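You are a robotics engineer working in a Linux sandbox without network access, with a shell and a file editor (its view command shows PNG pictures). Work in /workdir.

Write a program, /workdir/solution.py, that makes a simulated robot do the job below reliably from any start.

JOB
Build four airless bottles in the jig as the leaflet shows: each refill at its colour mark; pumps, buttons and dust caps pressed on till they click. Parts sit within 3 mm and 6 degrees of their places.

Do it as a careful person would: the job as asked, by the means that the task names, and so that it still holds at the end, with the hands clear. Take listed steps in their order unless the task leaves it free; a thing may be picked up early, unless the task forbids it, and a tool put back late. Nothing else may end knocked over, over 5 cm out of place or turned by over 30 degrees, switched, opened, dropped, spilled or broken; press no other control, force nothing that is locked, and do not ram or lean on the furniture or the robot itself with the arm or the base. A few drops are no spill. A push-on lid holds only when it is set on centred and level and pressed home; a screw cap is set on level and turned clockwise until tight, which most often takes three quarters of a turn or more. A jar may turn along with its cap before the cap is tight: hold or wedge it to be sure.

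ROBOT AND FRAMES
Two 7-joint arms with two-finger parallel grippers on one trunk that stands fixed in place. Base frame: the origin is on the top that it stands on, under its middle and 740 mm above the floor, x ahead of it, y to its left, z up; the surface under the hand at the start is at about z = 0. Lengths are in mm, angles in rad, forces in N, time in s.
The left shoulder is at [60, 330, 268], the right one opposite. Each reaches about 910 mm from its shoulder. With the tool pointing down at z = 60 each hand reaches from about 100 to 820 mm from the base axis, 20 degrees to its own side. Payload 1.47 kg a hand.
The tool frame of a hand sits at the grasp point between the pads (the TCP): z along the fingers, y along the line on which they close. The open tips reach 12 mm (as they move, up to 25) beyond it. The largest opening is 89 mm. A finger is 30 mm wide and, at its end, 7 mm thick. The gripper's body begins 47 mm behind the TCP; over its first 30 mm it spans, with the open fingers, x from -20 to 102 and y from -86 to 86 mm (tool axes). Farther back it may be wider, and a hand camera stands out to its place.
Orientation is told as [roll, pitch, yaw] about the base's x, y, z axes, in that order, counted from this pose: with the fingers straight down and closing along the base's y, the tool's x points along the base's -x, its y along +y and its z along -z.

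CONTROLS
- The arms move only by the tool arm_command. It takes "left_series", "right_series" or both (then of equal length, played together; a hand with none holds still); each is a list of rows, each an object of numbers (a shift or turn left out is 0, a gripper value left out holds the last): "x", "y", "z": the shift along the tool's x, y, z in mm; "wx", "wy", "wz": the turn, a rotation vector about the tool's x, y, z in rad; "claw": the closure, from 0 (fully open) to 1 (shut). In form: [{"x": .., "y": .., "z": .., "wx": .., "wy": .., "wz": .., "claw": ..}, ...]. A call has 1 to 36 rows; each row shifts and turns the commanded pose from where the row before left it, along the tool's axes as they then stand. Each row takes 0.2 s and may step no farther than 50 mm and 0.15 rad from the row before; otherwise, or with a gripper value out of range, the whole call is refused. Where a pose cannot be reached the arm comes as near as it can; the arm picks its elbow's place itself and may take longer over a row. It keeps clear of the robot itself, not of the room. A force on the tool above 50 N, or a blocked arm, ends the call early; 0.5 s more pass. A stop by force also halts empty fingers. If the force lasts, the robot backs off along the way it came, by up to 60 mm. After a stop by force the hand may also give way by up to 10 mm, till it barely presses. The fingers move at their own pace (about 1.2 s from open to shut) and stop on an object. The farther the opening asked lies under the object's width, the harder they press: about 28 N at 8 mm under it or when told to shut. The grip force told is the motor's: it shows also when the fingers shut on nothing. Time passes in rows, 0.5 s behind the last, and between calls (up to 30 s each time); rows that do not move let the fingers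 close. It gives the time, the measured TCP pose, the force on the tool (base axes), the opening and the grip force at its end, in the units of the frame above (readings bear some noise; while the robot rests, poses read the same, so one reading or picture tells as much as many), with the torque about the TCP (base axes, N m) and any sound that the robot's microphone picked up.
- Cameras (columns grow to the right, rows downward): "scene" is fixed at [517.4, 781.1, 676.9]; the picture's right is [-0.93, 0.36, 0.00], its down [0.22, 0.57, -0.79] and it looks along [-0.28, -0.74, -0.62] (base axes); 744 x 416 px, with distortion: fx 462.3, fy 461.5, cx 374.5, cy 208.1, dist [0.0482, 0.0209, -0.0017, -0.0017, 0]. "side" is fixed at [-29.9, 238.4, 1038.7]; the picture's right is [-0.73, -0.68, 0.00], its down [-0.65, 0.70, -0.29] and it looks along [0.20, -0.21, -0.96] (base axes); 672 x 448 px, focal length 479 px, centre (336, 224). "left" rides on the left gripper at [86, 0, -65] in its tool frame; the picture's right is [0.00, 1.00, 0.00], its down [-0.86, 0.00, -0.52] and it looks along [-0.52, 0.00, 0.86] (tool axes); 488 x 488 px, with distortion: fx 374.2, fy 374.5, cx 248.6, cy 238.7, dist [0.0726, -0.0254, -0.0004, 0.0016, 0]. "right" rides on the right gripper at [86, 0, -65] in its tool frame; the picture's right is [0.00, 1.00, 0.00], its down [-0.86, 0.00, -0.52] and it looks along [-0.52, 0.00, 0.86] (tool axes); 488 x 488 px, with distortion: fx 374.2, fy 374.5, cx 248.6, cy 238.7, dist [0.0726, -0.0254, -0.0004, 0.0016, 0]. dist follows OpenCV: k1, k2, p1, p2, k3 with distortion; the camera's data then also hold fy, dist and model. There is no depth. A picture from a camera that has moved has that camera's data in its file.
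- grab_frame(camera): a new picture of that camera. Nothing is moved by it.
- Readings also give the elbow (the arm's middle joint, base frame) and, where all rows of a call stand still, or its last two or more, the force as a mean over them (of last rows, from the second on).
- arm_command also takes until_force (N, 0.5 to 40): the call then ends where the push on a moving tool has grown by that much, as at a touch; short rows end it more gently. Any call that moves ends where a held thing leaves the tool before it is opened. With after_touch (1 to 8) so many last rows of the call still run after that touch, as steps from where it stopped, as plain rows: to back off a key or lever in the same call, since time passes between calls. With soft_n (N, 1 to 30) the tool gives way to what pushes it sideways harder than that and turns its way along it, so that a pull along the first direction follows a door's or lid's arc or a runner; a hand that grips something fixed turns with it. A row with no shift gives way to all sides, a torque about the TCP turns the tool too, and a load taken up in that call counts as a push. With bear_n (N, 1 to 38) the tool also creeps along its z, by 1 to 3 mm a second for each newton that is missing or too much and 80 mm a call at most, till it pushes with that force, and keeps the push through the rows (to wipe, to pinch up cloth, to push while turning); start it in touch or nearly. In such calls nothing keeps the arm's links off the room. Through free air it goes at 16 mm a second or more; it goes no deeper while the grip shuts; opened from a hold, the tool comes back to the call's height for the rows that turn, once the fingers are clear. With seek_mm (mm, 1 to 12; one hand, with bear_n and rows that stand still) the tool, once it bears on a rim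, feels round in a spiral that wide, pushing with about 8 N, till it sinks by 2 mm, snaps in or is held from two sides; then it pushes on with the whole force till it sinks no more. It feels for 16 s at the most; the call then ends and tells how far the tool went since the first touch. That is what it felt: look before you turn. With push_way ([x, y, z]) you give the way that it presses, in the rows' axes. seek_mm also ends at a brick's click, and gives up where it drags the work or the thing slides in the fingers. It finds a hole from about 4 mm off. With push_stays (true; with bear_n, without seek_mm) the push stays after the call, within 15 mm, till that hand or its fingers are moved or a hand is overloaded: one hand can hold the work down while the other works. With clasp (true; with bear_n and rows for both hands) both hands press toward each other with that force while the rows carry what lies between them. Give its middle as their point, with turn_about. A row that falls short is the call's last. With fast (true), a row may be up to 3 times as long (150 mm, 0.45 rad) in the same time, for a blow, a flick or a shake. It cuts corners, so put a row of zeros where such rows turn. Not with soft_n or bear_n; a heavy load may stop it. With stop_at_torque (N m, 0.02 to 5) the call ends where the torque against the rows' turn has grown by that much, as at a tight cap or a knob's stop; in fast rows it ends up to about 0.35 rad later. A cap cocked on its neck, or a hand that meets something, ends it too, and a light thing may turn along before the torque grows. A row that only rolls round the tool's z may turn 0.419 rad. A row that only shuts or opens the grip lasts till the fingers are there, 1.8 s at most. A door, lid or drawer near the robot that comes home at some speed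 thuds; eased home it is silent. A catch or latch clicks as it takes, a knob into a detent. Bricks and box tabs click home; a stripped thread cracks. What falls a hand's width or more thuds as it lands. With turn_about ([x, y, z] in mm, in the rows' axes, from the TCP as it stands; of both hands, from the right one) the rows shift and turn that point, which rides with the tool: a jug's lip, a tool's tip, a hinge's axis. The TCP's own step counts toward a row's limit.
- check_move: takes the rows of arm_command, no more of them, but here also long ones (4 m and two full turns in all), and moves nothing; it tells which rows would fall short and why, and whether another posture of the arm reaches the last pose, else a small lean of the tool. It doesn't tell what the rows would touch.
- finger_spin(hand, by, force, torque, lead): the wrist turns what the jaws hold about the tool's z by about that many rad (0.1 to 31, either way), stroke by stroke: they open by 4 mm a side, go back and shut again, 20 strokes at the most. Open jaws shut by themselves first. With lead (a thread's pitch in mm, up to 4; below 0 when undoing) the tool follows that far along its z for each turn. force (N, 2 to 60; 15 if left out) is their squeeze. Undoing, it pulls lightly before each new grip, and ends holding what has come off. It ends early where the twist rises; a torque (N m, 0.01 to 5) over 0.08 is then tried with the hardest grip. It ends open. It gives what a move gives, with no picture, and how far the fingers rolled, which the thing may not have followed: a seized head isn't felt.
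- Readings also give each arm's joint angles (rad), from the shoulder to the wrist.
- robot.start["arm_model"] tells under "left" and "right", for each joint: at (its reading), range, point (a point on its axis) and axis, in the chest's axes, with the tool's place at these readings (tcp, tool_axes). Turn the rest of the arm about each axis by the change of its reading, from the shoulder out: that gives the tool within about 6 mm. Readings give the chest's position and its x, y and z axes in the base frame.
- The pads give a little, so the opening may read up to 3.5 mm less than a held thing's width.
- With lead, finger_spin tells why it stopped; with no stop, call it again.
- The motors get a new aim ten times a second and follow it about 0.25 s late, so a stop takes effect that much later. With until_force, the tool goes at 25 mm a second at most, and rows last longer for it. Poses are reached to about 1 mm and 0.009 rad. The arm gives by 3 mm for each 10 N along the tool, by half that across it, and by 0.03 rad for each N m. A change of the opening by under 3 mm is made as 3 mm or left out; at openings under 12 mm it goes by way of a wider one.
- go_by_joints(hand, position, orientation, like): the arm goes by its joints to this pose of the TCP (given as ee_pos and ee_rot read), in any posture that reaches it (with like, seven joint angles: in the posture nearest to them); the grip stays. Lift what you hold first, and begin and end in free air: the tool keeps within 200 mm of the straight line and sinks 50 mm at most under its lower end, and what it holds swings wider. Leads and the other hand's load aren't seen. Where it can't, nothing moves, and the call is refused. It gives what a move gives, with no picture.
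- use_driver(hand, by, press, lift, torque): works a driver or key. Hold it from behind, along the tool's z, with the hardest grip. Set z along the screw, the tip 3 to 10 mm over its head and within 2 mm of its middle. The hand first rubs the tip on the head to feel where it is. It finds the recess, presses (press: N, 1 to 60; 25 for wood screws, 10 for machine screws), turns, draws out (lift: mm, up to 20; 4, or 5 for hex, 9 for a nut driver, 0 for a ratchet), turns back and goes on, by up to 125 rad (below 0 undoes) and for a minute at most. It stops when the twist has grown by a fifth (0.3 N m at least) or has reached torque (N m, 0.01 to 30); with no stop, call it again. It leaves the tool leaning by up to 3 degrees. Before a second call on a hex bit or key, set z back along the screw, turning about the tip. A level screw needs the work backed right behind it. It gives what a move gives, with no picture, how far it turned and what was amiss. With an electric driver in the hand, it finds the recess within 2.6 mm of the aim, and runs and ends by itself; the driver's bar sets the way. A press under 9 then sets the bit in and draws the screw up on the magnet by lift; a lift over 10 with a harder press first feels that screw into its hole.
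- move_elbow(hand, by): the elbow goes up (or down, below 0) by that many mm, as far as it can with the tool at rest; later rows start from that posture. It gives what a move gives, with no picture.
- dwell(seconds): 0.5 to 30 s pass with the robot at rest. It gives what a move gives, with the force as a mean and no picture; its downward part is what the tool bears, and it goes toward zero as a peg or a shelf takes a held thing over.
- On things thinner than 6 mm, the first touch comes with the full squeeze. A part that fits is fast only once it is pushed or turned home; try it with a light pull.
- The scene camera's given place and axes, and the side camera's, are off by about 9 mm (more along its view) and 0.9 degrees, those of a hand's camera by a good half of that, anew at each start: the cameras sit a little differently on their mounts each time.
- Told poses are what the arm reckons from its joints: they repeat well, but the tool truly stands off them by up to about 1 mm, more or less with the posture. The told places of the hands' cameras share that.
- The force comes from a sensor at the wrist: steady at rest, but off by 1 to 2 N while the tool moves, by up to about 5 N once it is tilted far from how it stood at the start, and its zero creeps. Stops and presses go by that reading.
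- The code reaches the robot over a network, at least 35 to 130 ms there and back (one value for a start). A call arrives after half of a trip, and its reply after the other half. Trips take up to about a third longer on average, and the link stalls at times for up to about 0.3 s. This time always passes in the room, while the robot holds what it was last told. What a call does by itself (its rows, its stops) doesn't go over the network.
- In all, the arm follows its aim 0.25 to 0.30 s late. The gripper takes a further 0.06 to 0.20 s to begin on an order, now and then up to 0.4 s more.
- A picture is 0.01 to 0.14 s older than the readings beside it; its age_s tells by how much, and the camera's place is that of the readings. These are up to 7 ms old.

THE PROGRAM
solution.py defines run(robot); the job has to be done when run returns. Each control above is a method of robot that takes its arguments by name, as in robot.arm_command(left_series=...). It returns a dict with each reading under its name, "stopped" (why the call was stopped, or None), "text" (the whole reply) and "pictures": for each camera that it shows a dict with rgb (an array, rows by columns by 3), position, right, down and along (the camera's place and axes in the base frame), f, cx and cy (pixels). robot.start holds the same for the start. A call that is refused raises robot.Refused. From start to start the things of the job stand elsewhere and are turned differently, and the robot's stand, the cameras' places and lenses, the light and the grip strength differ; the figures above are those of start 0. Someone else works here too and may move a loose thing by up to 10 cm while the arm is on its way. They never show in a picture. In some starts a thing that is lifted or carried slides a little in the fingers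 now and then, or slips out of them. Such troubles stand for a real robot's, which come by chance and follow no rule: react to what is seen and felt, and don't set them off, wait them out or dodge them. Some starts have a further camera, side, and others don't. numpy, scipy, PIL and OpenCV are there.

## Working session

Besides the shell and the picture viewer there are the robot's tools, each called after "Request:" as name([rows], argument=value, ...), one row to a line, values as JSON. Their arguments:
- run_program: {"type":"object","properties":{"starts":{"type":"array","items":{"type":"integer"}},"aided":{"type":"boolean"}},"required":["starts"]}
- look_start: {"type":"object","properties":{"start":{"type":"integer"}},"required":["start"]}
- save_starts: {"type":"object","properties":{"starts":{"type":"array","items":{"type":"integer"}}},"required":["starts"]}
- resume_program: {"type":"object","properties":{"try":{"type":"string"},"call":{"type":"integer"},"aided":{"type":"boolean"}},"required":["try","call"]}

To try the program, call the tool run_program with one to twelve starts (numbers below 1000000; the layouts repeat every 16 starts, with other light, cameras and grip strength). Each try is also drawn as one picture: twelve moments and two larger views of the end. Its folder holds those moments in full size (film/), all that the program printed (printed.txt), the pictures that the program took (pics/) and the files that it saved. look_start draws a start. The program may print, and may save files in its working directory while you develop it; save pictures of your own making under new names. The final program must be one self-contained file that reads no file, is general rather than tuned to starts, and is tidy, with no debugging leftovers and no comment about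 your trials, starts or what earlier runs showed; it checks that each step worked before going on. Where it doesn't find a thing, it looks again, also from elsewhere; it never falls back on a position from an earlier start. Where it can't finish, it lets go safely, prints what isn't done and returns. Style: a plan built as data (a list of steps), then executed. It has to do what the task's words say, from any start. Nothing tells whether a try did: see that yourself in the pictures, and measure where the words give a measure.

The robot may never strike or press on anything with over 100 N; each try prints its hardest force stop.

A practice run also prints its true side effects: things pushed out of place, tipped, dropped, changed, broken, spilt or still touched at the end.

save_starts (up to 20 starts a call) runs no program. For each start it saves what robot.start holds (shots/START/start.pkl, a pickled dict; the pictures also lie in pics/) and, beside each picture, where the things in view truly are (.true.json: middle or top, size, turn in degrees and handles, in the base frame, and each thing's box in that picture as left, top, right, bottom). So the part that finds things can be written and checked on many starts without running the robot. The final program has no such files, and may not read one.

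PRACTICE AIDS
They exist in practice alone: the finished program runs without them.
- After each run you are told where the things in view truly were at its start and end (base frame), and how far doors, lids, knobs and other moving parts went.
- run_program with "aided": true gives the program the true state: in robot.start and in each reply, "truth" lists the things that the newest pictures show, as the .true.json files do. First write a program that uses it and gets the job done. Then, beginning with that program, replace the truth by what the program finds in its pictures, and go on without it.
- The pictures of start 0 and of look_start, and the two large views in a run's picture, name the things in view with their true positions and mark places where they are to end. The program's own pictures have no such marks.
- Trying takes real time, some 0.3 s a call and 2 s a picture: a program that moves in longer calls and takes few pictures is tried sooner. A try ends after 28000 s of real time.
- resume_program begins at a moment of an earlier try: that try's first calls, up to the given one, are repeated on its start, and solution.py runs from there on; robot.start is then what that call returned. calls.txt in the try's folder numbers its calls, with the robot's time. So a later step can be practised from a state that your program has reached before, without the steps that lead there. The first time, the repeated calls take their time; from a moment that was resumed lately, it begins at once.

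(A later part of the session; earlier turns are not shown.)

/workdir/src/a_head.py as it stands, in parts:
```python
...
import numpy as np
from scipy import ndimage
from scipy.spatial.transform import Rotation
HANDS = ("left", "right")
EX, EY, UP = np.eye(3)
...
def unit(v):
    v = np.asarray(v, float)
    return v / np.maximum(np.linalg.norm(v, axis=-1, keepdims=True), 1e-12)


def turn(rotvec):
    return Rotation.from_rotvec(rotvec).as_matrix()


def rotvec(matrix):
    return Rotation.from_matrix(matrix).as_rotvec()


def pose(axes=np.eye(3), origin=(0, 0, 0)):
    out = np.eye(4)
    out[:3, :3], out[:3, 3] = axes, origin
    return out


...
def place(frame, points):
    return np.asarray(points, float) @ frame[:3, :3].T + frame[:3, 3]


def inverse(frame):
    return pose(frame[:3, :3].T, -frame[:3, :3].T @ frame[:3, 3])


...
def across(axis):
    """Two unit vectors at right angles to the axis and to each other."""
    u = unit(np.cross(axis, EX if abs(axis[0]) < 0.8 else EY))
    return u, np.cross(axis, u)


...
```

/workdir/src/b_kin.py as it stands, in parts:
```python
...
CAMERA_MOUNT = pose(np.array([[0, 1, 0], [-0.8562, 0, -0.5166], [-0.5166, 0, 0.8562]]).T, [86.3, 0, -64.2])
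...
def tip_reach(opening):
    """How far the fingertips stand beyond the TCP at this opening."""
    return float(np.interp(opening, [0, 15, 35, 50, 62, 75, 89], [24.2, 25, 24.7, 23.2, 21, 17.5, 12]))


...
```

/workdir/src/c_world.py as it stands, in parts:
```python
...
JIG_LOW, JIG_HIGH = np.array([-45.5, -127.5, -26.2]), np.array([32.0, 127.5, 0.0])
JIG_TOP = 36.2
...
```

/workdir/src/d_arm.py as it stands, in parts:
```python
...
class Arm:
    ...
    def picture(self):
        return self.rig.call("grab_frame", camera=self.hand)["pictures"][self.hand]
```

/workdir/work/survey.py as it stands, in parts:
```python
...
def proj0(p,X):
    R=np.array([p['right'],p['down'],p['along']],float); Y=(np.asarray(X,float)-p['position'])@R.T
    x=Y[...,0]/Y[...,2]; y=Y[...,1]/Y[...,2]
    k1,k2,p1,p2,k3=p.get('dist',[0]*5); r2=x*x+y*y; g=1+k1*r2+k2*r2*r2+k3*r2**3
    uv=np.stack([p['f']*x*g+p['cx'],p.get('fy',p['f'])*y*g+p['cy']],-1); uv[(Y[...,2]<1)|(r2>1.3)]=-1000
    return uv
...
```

View /workdir/work/m.png

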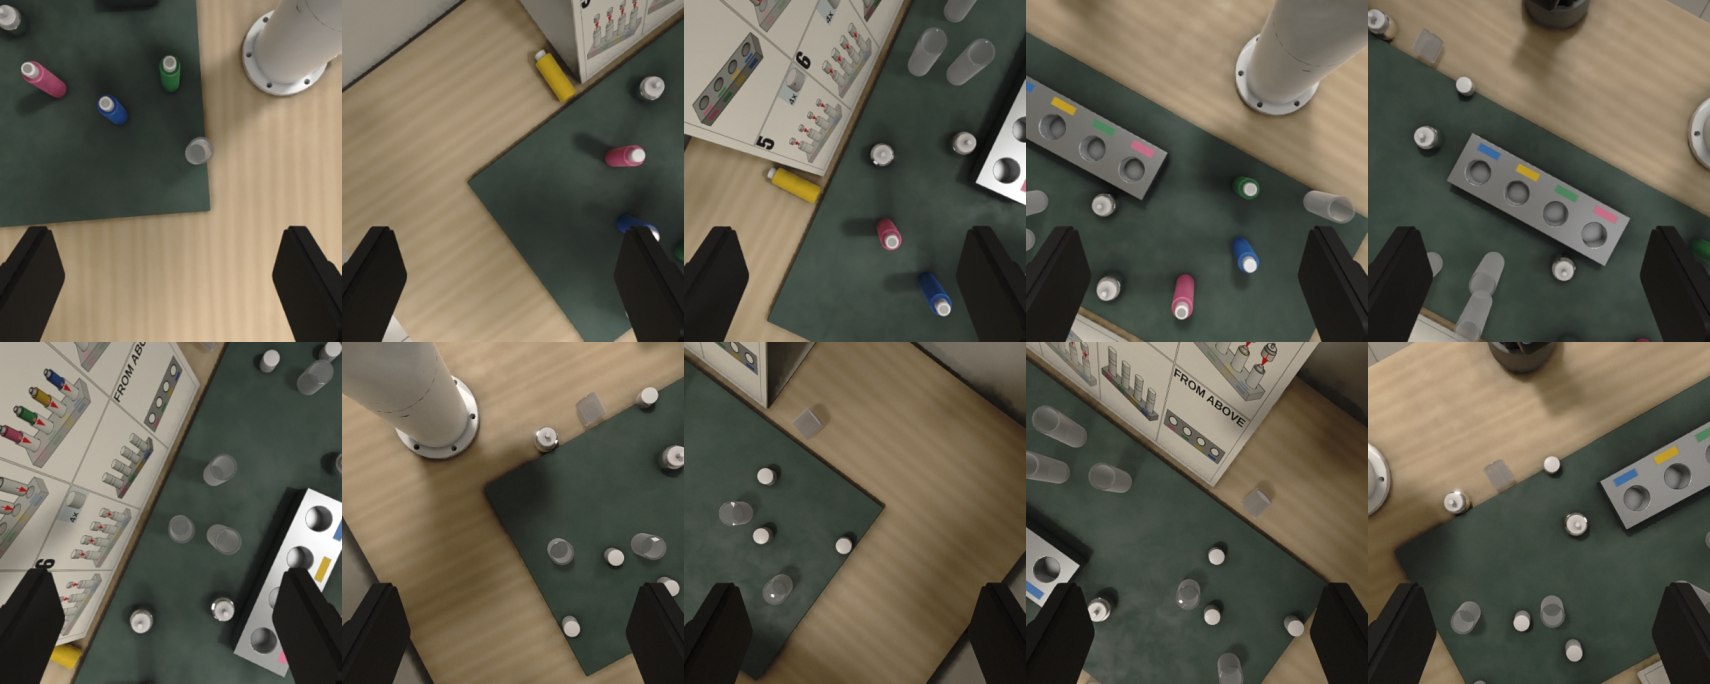

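```bash
cd /workdir; cat > src/e_view.py <<'E'


# -------------------------------------------------------------------------------------- pictures

COLOUR_HUES = {"pink": (318, 360), "green": (105, 165), "yellow": (38, 58), "blue": (200, 245)}
COLOUR_SATURATION = {"pink": 0.28, "green": 0.33, "yellow": 0.68, "blue": 0.42}


class View:
    """A picture with its camera. For a hand's camera, the pose follows that arm's calibration."""

    def __init__(self, picture, arm=None):
        self.arm, self.rgb = arm, np.ascontiguousarray(picture["rgb"], np.uint8)
        axes = np.column_stack([picture["right"], picture["down"], picture["along"]])
        self.told = pose(Rotation.from_matrix(axes).as_matrix(), picture["position"])
        self.focal = np.array([picture["f"], picture.get("fy", picture["f"])])
        self.middle = np.array([picture["cx"], picture["cy"]])
        self.dist = np.array(picture.get("dist", np.zeros(5)), float)
        self.size = np.array(self.rgb.shape[1::-1])
        logs = np.log(cv2.GaussianBlur(self.rgb.astype(np.float32), (0, 0), 0.8) + 8)
        tints = cv2.GaussianBlur(logs[..., [1, 1]] - logs[..., [0, 2]], (0, 0), 0.9)
        self.tones = np.dstack([logs.mean(-1), tints])      # brightness, green over red, green over blue
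        self.clear = np.ones(self.rgb.shape[:2], np.uint8)
        if arm is not None:
            self.opening = arm.opening
            self.hide_fingers(2.0)

    @property
    def tool(self):
        return self.told @ inverse(CAMERA_MOUNT)

    @property
    def frame(self):
        return self.told if self.arm is None else self.tool @ self.arm.mount

    @property
    def eye(self):
        return self.frame[:3, 3]

    def project(self, points, frame=None):
        local = place(inverse(self.frame if frame is None else frame), points)
        x, y = np.moveaxis(local[..., :2] / np.maximum(local[..., 2:], 1), -1, 0)
        k1, k2, p1, p2, k3 = self.dist
        r2 = np.minimum(x * x + y * y, 1.5)
        gain = 1 + r2 * (k1 + r2 * (k2 + r2 * k3))
        bent = np.stack([x * gain + 2 * p1 * x * y + p2 * (r2 + 2 * x * x), y * gain + p1 * (r2 + 2 * y * y) + 2 * p2 * x * y], -1)
        return np.clip(bent * self.focal + self.middle, -5000, 5000)

    def rays(self, pixels):
        matrix = np.array([[self.focal[0], 0, self.middle[0]], [0, self.focal[1], self.middle[1]], [0, 0, 1]])
        flat = cv2.undistortPoints(np.array(pixels, float).reshape(-1, 1, 2), matrix, self.dist).reshape(-1, 2)
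        return np.column_stack([flat, np.ones(len(flat))]) @ self.frame[:3, :3].T

    def on_level(self, pixels, height):
        rays = self.rays(pixels)
        return self.eye + rays * ((height - self.eye[2]) / np.minimum(rays[:, 2], -1e-3))[:, None]

    def sample(self, image, pixels):
        """The image's values at these pixels; 0 outside it."""
        flat = np.asarray(pixels, np.float32).reshape(-1, 2)
        padded = np.zeros((math.ceil(max(len(flat), 1) / 1000), 1000, 2), np.float32)
        padded.reshape(-1, 2)[:len(flat)] = flat
        values = cv2.remap(image, padded, None, cv2.INTER_LINEAR)
        return values.reshape(-1, *image.shape[2:])[:len(flat)].reshape(*np.shape(pixels)[:-1], *image.shape[2:])

    def shows(self, pixels):
        return (self.sample(self.clear, pixels) > 0) & (pixels > 3).all(-1) & (pixels < self.size - 4).all(-1)

    def paint(self, image, points, value):
        """Fill the outline of a convex body."""
        points = np.asarray(points, float)
        points = points[place(inverse(self.frame), points)[:, 2] > 5]
        if len(points) > 2:
            cv2.fillConvexPoly(image, cv2.convexHull(np.round(8 * self.project(points)).astype(np.int32)), value, shift=3)

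    def hide_fingers(self, margin):
        self.clear[:] = 1
        tip, half = tip_reach(self.opening), self.opening / 2
        for side, (width, thick, low, high) in itertools.product((-1, 1), ((15.5, 7, 39, 0), (15.5, 14, 39, 11), (9, 22, 60, 33))):
            corners = itertools.product((-width - margin, width + margin), (side * (half - margin), side * (half + thick + margin)), (tip - low, tip - high + margin))
            self.paint(self.clear, place(self.tool, list(corners)), 0)

    def coloured(self, colour):
        hue, saturation, value = np.moveaxis(cv2.cvtColor(cv2.GaussianBlur(self.rgb, (0, 0), 0.8).astype(np.float32) / 255, cv2.COLOR_RGB2HSV), -1, 0)
        low, high = COLOUR_HUES[colour]
        return (hue >= low) & (hue <= high) & (saturation > COLOUR_SATURATION[colour]) & (value > 0.12) & (self.clear > 0)

    def edges(self, pixels, normals, reach):
        """For each pixel, how far along its normal the likeliest edge lies, and how strong that is (0 to 1)."""
        steps = np.arange(-math.ceil(reach) - 1.5, math.ceil(reach) + 1.6, 0.5)
        sideways = normals[:, ::-1] * [1, -1]
        lines = pixels[:, None] + steps[:, None] * normals[:, None]
        profile = np.mean([self.sample(self.tones, lines + s * sideways[:, None]) for s in (-1.5, 0, 1.5)], 0)
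        slope = np.linalg.norm((profile[:, 2:] - profile[:, :-2]) * [1, 1.3, 1.3], axis=-1)
        before, peak, after = slope[:, :-2], slope[:, 1:-1], slope[:, 2:]
        offsets = steps[2:-2] + 0.25 * (after - before) / np.maximum(2 * peak - before - after, 1e-6)
        is_edge = (peak >= before) & (peak > after) & self.shows(lines)[:, 2:-2]
        strength = is_edge * peak ** 2 / (peak ** 2 + 0.035 ** 2)
        best = np.argmax(strength * peak ** 0.25 * np.exp(-0.5 * (steps[2:-2] / (0.6 * reach)) ** 2), 1)
        rows = np.arange(len(pixels))
        return np.where(is_edge, offsets, 0)[rows, best], strength[rows, best]


def normals_of(view, points, tangents, frame=None):
    pixels = view.project(points, frame)
    way = unit(view.project(points + 0.1 * tangents, frame) - pixels)
    return pixels, way[:, ::-1] * [1, -1]


def fit_edges(views, outline, guess, spread, reaches, camera=None):
    """Fit a model's edges to the pictures and return its parameters.

    outline(view, parameters) gives points on the edges, their tangents and their weights, always as many;
    spread tells how far each parameter may lie from the guess; reaches are the search widths, round by
    round, in mm; camera(view, parameters), if given, is the camera's pose.
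    """
    guess, spread = np.array(guess, float), np.array(spread, float)
    values, free = guess.copy(), np.flatnonzero(spread)
    for reach in reaches:
        matrix, vector = np.diag(spread[free] ** -2.0), (guess - values)[free] / spread[free] ** 2
        for view in views:
            frame = camera(view, values) if camera else view.frame
            points, tangents, weights = outline(view, values)
            pixels, normals = normals_of(view, points, tangents, frame)
            use = (weights > 0) & view.shows(pixels)
            if use.sum() < 6:
                continue
            width = max(1.5, reach * view.focal[0] / np.linalg.norm(points[use].mean(0) - frame[:3, 3]))
            offsets, strength = view.edges(pixels[use], normals[use], width)
            slopes = np.zeros((use.sum(), len(free)))
            for column, i in enumerate(free):
                nudged = values + 1e-3 * np.eye(len(values))[i]
                shifted = view.project(outline(view, nudged)[0][use], camera(view, nudged) if camera else frame)
                slopes[:, column] = ((shifted - pixels[use]) * normals[use]).sum(1) / 1e-3
            trust = weights[use] * strength / (1 + (offsets / (0.45 * width)) ** 2) ** 2
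            matrix, vector = matrix + slopes.T @ (trust[:, None] * slopes), vector + slopes.T @ (trust * offsets)
        values[free] += np.linalg.solve(matrix, vector)
    return values


def edge_match(views, outline, values):
    """The share of a model's edges that the pictures bear out."""
    found = total = 0.0
    for view in views:
        points, tangents, weights = outline(view, values)
        pixels, normals = normals_of(view, points, tangents)
        use = (weights > 0) & view.shows(pixels)
        if use.any():
            width = max(1.5, 0.8 * view.focal[0] / np.linalg.norm(points[use].mean(0) - view.eye))
            offsets, strength = view.edges(pixels[use], normals[use], width)
            found += (weights[use] * strength * np.exp(-(offsets / width) ** 2)).sum()
            total += weights[use].sum()
    return found / (total + 3)


def segment(a, b, spacing):
    count = max(2, round(np.linalg.norm(np.subtract(b, a)) / spacing))
    return np.linspace(a, b, count + 2)[1:-1], np.tile(unit(np.subtract(b, a)), (count, 1))


def rectangle(low, high, height, spacing):
    corners = [(low[0], low[1], height), (high[0], low[1], height), (high[0], high[1], height), (low[0], high[1], height)]
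    return [segment(a, b, spacing) for a, b in zip(corners, corners[1:] + corners[:1])]


def circle(centre, axis, radius, count):
    u, v = across(axis)
    angles = np.linspace(0, 2 * np.pi, count, endpoint=False)[:, None]
    return centre + radius * (np.cos(angles) * u + np.sin(angles) * v), np.cos(angles) * v - np.sin(angles) * u


def joined(pieces):
    return [np.concatenate(column) for column in zip(*pieces)]
E
cat > src/f_room.py <<'E'


# ------------------------------------------------------------------------- the mat, jig and leaflet

PITCH, MARK_X, MARK_SIZE, HOLE_MOUTH = 62.8, -33.0, np.array([11.0, 34.0]), 18.3
SLOTS = PITCH * (np.arange(4) - 1.5)
JIG_EDGES = joined(rectangle(JIG_LOW, JIG_HIGH, 0, 8) + [
    side for y in SLOTS for side in rectangle([MARK_X, y] - MARK_SIZE / 2, [MARK_X, y] + MARK_SIZE / 2, 0, 3.5)])


def level_frame(x, y, z, yaw):
    return pose(turn(yaw * UP), (x, y, z))


def find_marks(view):
    """The middles of the jig's colour marks in this view, by colour."""
    marks = {}
    for colour in COLOUR_HUES:
        for contour in cv2.findContours(view.coloured(colour).astype(np.uint8), cv2.RETR_EXTERNAL, cv2.CHAIN_APPROX_NONE)[0]:
            pixels = contour[:, 0].astype(float)
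            if len(pixels) > 30 and view.shows(pixels + [0, 3]).all() and view.shows(pixels).all():
                flat = view.on_level(pixels, JIG_TOP)[:, :2].astype(np.float32)
                middle, size, _ = cv2.minAreaRect(flat)
                if (abs(np.sort(size) - MARK_SIZE) < [2.6, 4]).all() and cv2.contourArea(flat) > 0.78 * size[0] * size[1]:
                    marks.setdefault(colour, []).append(np.array([*middle, JIG_TOP]))
    return marks


def find_jig(views):
    """The jig's frame and its marks' colours in the order of the holes, or None."""
    seen = [find_marks(view) for view in views]
    middles = {}
    for colour in COLOUR_HUES:
        spots = np.array([spot for marks in seen for spot in marks.get(colour, [])])
        if not len(spots):
            return None
        close = np.linalg.norm(spots[:, None] - spots, axis=-1) < 18
        middles[colour] = spots[close[close.sum(1).argmax()]].mean(0)
    order = sorted(middles, key=lambda colour: middles[colour][1])
    row = np.array([middles[colour] for colour in order])
    if abs(np.linalg.norm(np.diff(row, axis=0), axis=1) - PITCH).max() > 14:
        return None
    yaw = math.atan2(row[0, 0] - row[3, 0], row[3, 1] - row[0, 1])
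    return level_frame(*(row.mean(0) - turn(yaw * UP) @ (MARK_X * EX)), yaw), order


def calibrate(views, jig, order):
    """Set the mounts of the hands' cameras from their views of the jig; returns the jig's frame."""
    def camera(view, values):
        error = values[4 + 6 * HANDS.index(view.arm.hand):][:6]
        return view.tool @ CAMERA_MOUNT @ pose(turn(error[3:] / 100), error[:3])

    def jig_frame(values):
        return jig @ level_frame(*values[:3], values[3] / 100)

    def outline(view, values):
        frame = jig_frame(values)
        return place(frame, JIG_EDGES[0]), JIG_EDGES[1] @ frame[:3, :3].T, np.ones(len(JIG_EDGES[0]))

    def misses(values):
        return np.concatenate([view.project(place(jig_frame(values), mark), camera(view, values)) - pixel for view, mark, pixel in pairs] + [values / (spread + 0.01)])

    spread = np.array([20, 20, 0, 5] + 2 * [5, 5, 5, 1, 1, 1], float)
    pairs = [(view, [MARK_X, SLOTS[order.index(colour)], 0], view.project(spot)) for view in views for colour, spots in find_marks(view).items()
             for spot in spots if np.linalg.norm(spot - place(jig, [MARK_X, SLOTS[order.index(colour)], 0])) < 20]
    values = optimize.least_squares(misses, np.zeros(16), loss="soft_l1").x
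    values = fit_edges(views, outline, values, spread, (2, 1.2, 0.8, 0.8), camera)
    for view in views:
        view.arm.mount = inverse(view.tool) @ camera(view, values)
    return jig_frame(values)
E
sed -i 's/^from scipy import ndimage/from scipy import ndimage, optimize/' src/a_head.py
cat > work/env.py <<'E'
import sys,glob,pickle,time,json
for f in sorted(glob.glob('/workdir/src/[a-x]_*.py')): exec(compile(open(f).read(),f,'exec'))
np.set_printoptions(suppress=True,precision=2,linewidth=170)
class FakeArm:
    def __init__(s,h): s.hand=h; s.mount=CAMERA_MOUNT; s.opening=88.8
def load(s):
    lo,L=pickle.load(open(sorted(glob.glob(f'/workdir/runs/00[5-8]_start{s}/log.pkl'))[-1],'rb'))
    arms={h:FakeArm(h) for h in HANDS}; V=[]
    for tag,h,r,p in L:
        v=View(p,arms[h]); v.tag=tag; v.read=r; V.append(v)
    return lo,arms,V
def truth(s):
    T={}
    for f in glob.glob(f'/workdir/shots/{s%16}/pics/*.true.json'):
        for t in json.load(open(f))['things']: T[(t['name'],tuple(t['centre']))]=t
    return list(T.values())
def montage(ims,cols,path='/workdir/work/m.png'):
    H=max(i.shape[0] for i in ims); W=max(i.shape[1] for i in ims); rows=(len(ims)+cols-1)//cols
    M=np.zeros((rows*H,cols*W,3),np.uint8)
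    for k,i in enumerate(ims): M[k//cols*H:k//cols*H+i.shape[0],k%cols*W:k%cols*W+i.shape[1]]=i
    cv2.imwrite(path,M[:,:,::-1])
STARTS=[s for s in range(16) if glob.glob(f'/workdir/runs/00[5-8]_start{s}/log.pkl')]
E
cat > work/t_cal.py <<'E'
exec(open('/workdir/work/env.py').read())
for s in STARTS:
    lo,arms,V=load(s); t=time.time()
    r=find_jig(V)
    if r is None: print(s,'no jig',[list(find_marks(v)) for v in V]); continue
    n=sum(len(find_marks(v)) for v in V)
    J=calibrate(V,*r)
    ol=lambda v,x:(place(J,JIG_EDGES[0]),JIG_EDGES[1]@J[:3,:3].T,np.ones(len(JIG_EDGES[0])))
    per=np.array([fit_edges([v],lambda v,x:(ol(v,x)[0]+x,)+ol(v,x)[1:],[0,0,0],[3,3,3],(1,1,.8)) for v in V if v.tag=='jig'])
    print(s,''.join(c[0] for c in r[1]),n,J[:3,3],round(rotvec(J[:3,:3])[2],4),'jig-mat',(J[:2,3]-lo).round(),*[np.r_[(inverse(CAMERA_MOUNT)@a.mount)[:3,3],57.3*rotvec((inverse(CAMERA_MOUNT)@a.mount)[:3,:3])].round(1) for a in arms.values()],round(edge_match([v for v in V if v.tag=='jig'],ol,0),2),abs(per).max(0),round(time.time()-t,1))
E
python3 work/t_cal.py
```

```text
0 bygp 30 [289.65 119.66  36.2 ] 0.0 jig-mat [ 90. 446.] [ 1.4  4.4  2.9 -0.4  0.4 -0.3] [-3.3  1.3 -0.6 -0.3 -0.2 -0.2] 0.88 [0.99 0.61 1.31] 1.0
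1 bygp 24 [289.52 -79.37  36.2 ] 0.0001 jig-mat [ 98. 455.] [ 0.  -0.7 -0.2  0.1  0.5  0.2] [ -1.    1.8 -12.4   0.1  -0.    0.2] 0.85 [0.34 0.56 1.25] 0.7
2 bygp 30 [288.84  20.12  36.2 ] 0.0017 jig-mat [ 83. 426.] [-0.3  2.3 -3.7  0.3 -0.   0.1] [-2.  -2.1  3.9 -1.   0.3 -0.1] 0.76 [1.73 1.18 1.57] 0.6
3 bygp 33 [288.96 119.61  36.2 ] -0.0004 jig-mat [ 83. 434.] [-4.5 -3.3 -6.5  0.1  0.4  0.2] [-0.3  2.6  2.4 -0.  -0.4 -0.3] 0.89 [0.48 0.86 0.9 ] 0.7
4 bygp 37 [289.98 120.42  36.2 ] 0.0029 jig-mat [106. 448.] [ 6.1  0.9  3.7 -0.   0.4  0.2] [-1.3 -2.4  1.6 -0.2  0.1  0.1] 0.91 [0.13 0.18 0.4 ] 0.8
5 bygp 33 [289.53 119.64  36.2 ] -0.0012 jig-mat [ 98. 460.] [ 2.8 -1.7 -0.5 -0.1  0.   0.1] [ 0.5 -5.8  3.7 -0.4 -0.3  0.1] 0.93 [0.48 0.28 0.43] 0.7
6 bygp 30 [289.97 -81.53  36.2 ] -0.0017 jig-mat [106. 430.] [-1.6  0.3  5.3 -0.7 -0.3  0.1] [-2.4  1.5  8.6  0.1 -0.6 -0.3] 0.85 [0.66 0.7  1.06] 0.7
7 bygp 31 [289.49  20.15  36.2 ] 0.0072 jig-mat [ 91. 426.] [-4.1 -2.4 -5.9 -0.   0.3 -0.1] [ 0.5 -0.1 -1.7  0.6  0.5 -0.2] 0.8 [1.66 0.63 1.48] 0.7
8 bygp 35 [239.56  69.97  36.2 ] 0.0008 jig-mat [ 88. 430.] [ 5.2  3.2 -5.1 -0.2 -0.2  0.2] [-0.9 -6.9 -0.8 -0.4  0.1  0.5] 0.8 [1.72 1.18 1.54] 0.7
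9 bygp 35 [289.13 119.85  36.2 ] 0.0011 jig-mat [109. 458.] [-5.7  3.4  9.9 -0.1  0.1 -0.7] [-0.1  4.1  1.4 -0.  -0.1 -0.5] 0.8 [1.02 1.15 1.47] 0.7
10 bygp 32 [289.76  19.51  36.2 ] -0.0003 jig-mat [ 96. 416.] [ 4.3 -6.  -5.3  0.5  0.   0.1] [ 0.   0.4  5.6  0.4  0.6 -0.3] 0.84 [0.67 0.9  1.04] 0.7
11 no jig [[], [], [], ['pink'], ['pink', 'blue'], [], ['pink', 'yellow', 'blue'], ['pink', 'yellow', 'blue'], ['pink'], ['pink', 'blue'], [], [], [], ['yellow', 'blue'], ['pink', 'yellow', 'blue'], ['pink', 'yellow'], ['pink'], ['pink', 'yellow', 'blue']]
12 bygp 34 [288.98  19.09  36.2 ] 0.0018 jig-mat [ 99. 407.] [ 4.6 -2.4 -9.8 -0.   0.2 -0.2] [ 0.3  1.6  1.9  0.3  0.1 -0.3] 0.87 [0.8  0.57 1.13] 0.7
13 bygp 31 [239.65 169.31  36.2 ] -0.0032 jig-mat [116. 451.] [-0.3 -1.5  5.6 -0.1  0.4  0. ] [ 2.7 -4.3  1.9 -1.  -0.1  0. ] 0.87 [0.38 0.63 0.76] 0.6
15 bygp 29 [239.76 -29.34  36.2 ] 0.0028 jig-mat [ 98. 409.] [ 0.6  0.4 -3.  -0.6 -0.6 -0. ] [-0.1  3.6 -5.7  0.5  0.1 -0.2] 0.93 [0.16 0.11 0.46] 0.7
```

```bash
cd /workdir && ls -la . src work runs && wc -l src/*
```

```text
.:
total 60
drwxr-xr-x  8 agent agent  4096 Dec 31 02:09 .
drwxr-xr-x 22 root  root   4096 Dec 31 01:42 ..
drwxr-xr-x  2 agent agent  4096 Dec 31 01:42 pics
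drwxr-xr-x 21 agent agent  4096 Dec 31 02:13 runs
drwxr-xr-x 18 agent agent  4096 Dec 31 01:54 shots
-rw-r--r--  1 agent agent 24364 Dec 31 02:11 solution.py
drwxr-xr-x  2 agent agent  4096 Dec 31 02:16 src
drwxr-xr-x  3 agent agent  4096 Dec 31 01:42 start0
drwxr-xr-x  2 agent agent  4096 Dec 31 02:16 work

runs:
total 84
drwxr-xr-x 21 agent agent 4096 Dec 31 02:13 .
drwxr-xr-x  8 agent agent 4096 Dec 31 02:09 ..
drwxr-xr-x  4 agent agent 4096 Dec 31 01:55 002_start0
drwxr-xr-x  4 agent agent 4096 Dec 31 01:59 003_start6
drwxr-xr-x  4 agent agent 4096 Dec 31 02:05 004_start6
drwxr-xr-x  4 agent agent 4096 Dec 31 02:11 005_start0
drwxr-xr-x  4 agent agent 4096 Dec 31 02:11 005_start1
drwxr-xr-x  4 agent agent 4096 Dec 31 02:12 006_start2
drwxr-xr-x  4 agent agent 4096 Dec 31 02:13 006_start3
drwxr-xr-x  4 agent agent 4096 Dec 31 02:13 006_start4
drwxr-xr-x  4 agent agent 4096 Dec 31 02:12 006_start5
drwxr-xr-x  4 agent agent 4096 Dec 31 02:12 006_start6
drwxr-xr-x  4 agent agent 4096 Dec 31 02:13 006_start7
drwxr-xr-x  4 agent agent 4096 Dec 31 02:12 006_start8
drwxr-xr-x  4 agent agent 4096 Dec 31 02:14 007_start10
drwxr-xr-x  4 agent agent 4096 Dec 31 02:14 007_start11
drwxr-xr-x  4 agent agent 4096 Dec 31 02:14 007_start12
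drwxr-xr-x  4 agent agent 4096 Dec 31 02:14 007_start13
drwxr-xr-x  4 agent agent 4096 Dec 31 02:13 007_start14
drwxr-xr-x  4 agent agent 4096 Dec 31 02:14 007_start15
drwxr-xr-x  4 agent agent 4096 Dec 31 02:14 007_start9

src:
total 52
drwxr-xr-x 2 agent agent 4096 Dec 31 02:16 .
drwxr-xr-x 8 agent agent 4096 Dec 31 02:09 ..
-rw-r--r-- 1 agent agent 2410 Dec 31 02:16 a_head.py
-rw-r--r-- 1 agent agent 7466 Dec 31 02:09 b_kin.py
-rw-r--r-- 1 agent agent 4256 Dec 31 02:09 c_world.py
-rw-r--r-- 1 agent agent 7852 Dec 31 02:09 d_arm.py
-rw-r--r-- 1 agent agent 9138 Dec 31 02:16 e_view.py
-rw-r--r-- 1 agent agent 3475 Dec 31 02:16 f_room.py

work:
total 9640
drwxr-xr-x 2 agent agent    4096 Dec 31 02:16 .
drwxr-xr-x 8 agent agent    4096 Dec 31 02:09 ..
-rw-r--r-- 1 agent agent    1193 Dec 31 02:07 c1.py
-rw-r--r-- 1 agent agent    1248 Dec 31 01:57 cam.py
-rw-r--r-- 1 agent agent    1141 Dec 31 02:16 env.py
-rw-r--r-- 1 agent agent    1135 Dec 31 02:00 g1.py
-rw-r--r-- 1 agent agent     708 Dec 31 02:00 g2.py
-rw-r--r-- 1 agent agent     561 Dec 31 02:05 g3.py
-rw-r--r-- 1 agent agent     559 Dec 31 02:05 g4.py
-rw-r--r-- 1 agent agent    1681 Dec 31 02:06 j1.py
-rw-r--r-- 1 agent agent     529 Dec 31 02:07 k1.py
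-rw-r--r-- 1 agent agent     649 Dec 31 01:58 kin.py
-rw-r--r-- 1 agent agent     801 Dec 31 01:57 kin0.py
-rw-r--r-- 1 agent agent    2492 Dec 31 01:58 lib0.py
-rw-r--r-- 1 agent agent 1406904 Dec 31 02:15 m.png
-rw-r--r-- 1 agent agent 1456097 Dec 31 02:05 m2.png
-rw-r--r-- 1 agent agent     598 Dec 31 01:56 mont.py
-rw-r--r-- 1 agent agent     961 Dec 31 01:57 o1.py
-rw-r--r-- 1 agent agent    1512 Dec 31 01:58 ov.py
-rw-r--r-- 1 agent agent 1766029 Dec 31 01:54 scene0.png
-rw-r--r-- 1 agent agent 1691017 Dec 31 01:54 scene1.png
-rw-r--r-- 1 agent agent 1718472 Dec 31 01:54 scene2.png
-rw-r--r-- 1 agent agent 1731120 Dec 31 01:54 scene3.png
-rw-r--r-- 1 agent agent    2390 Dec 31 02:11 survey.py
-rw-r--r-- 1 agent agent     814 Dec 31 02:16 t_cal.py
-rw-r--r-- 1 agent agent     660 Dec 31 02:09 t_kin.py
-rw-r--r-- 1 agent agent     443 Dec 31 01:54 truthsum.py
-rw-r--r-- 1 agent agent     413 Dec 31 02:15 v1.py
   84 src/a_head.py
  138 src/b_kin.py
  112 src/c_world.py
  157 src/d_arm.py
  173 src/e_view.py
   70 src/f_room.py
  734 total
```

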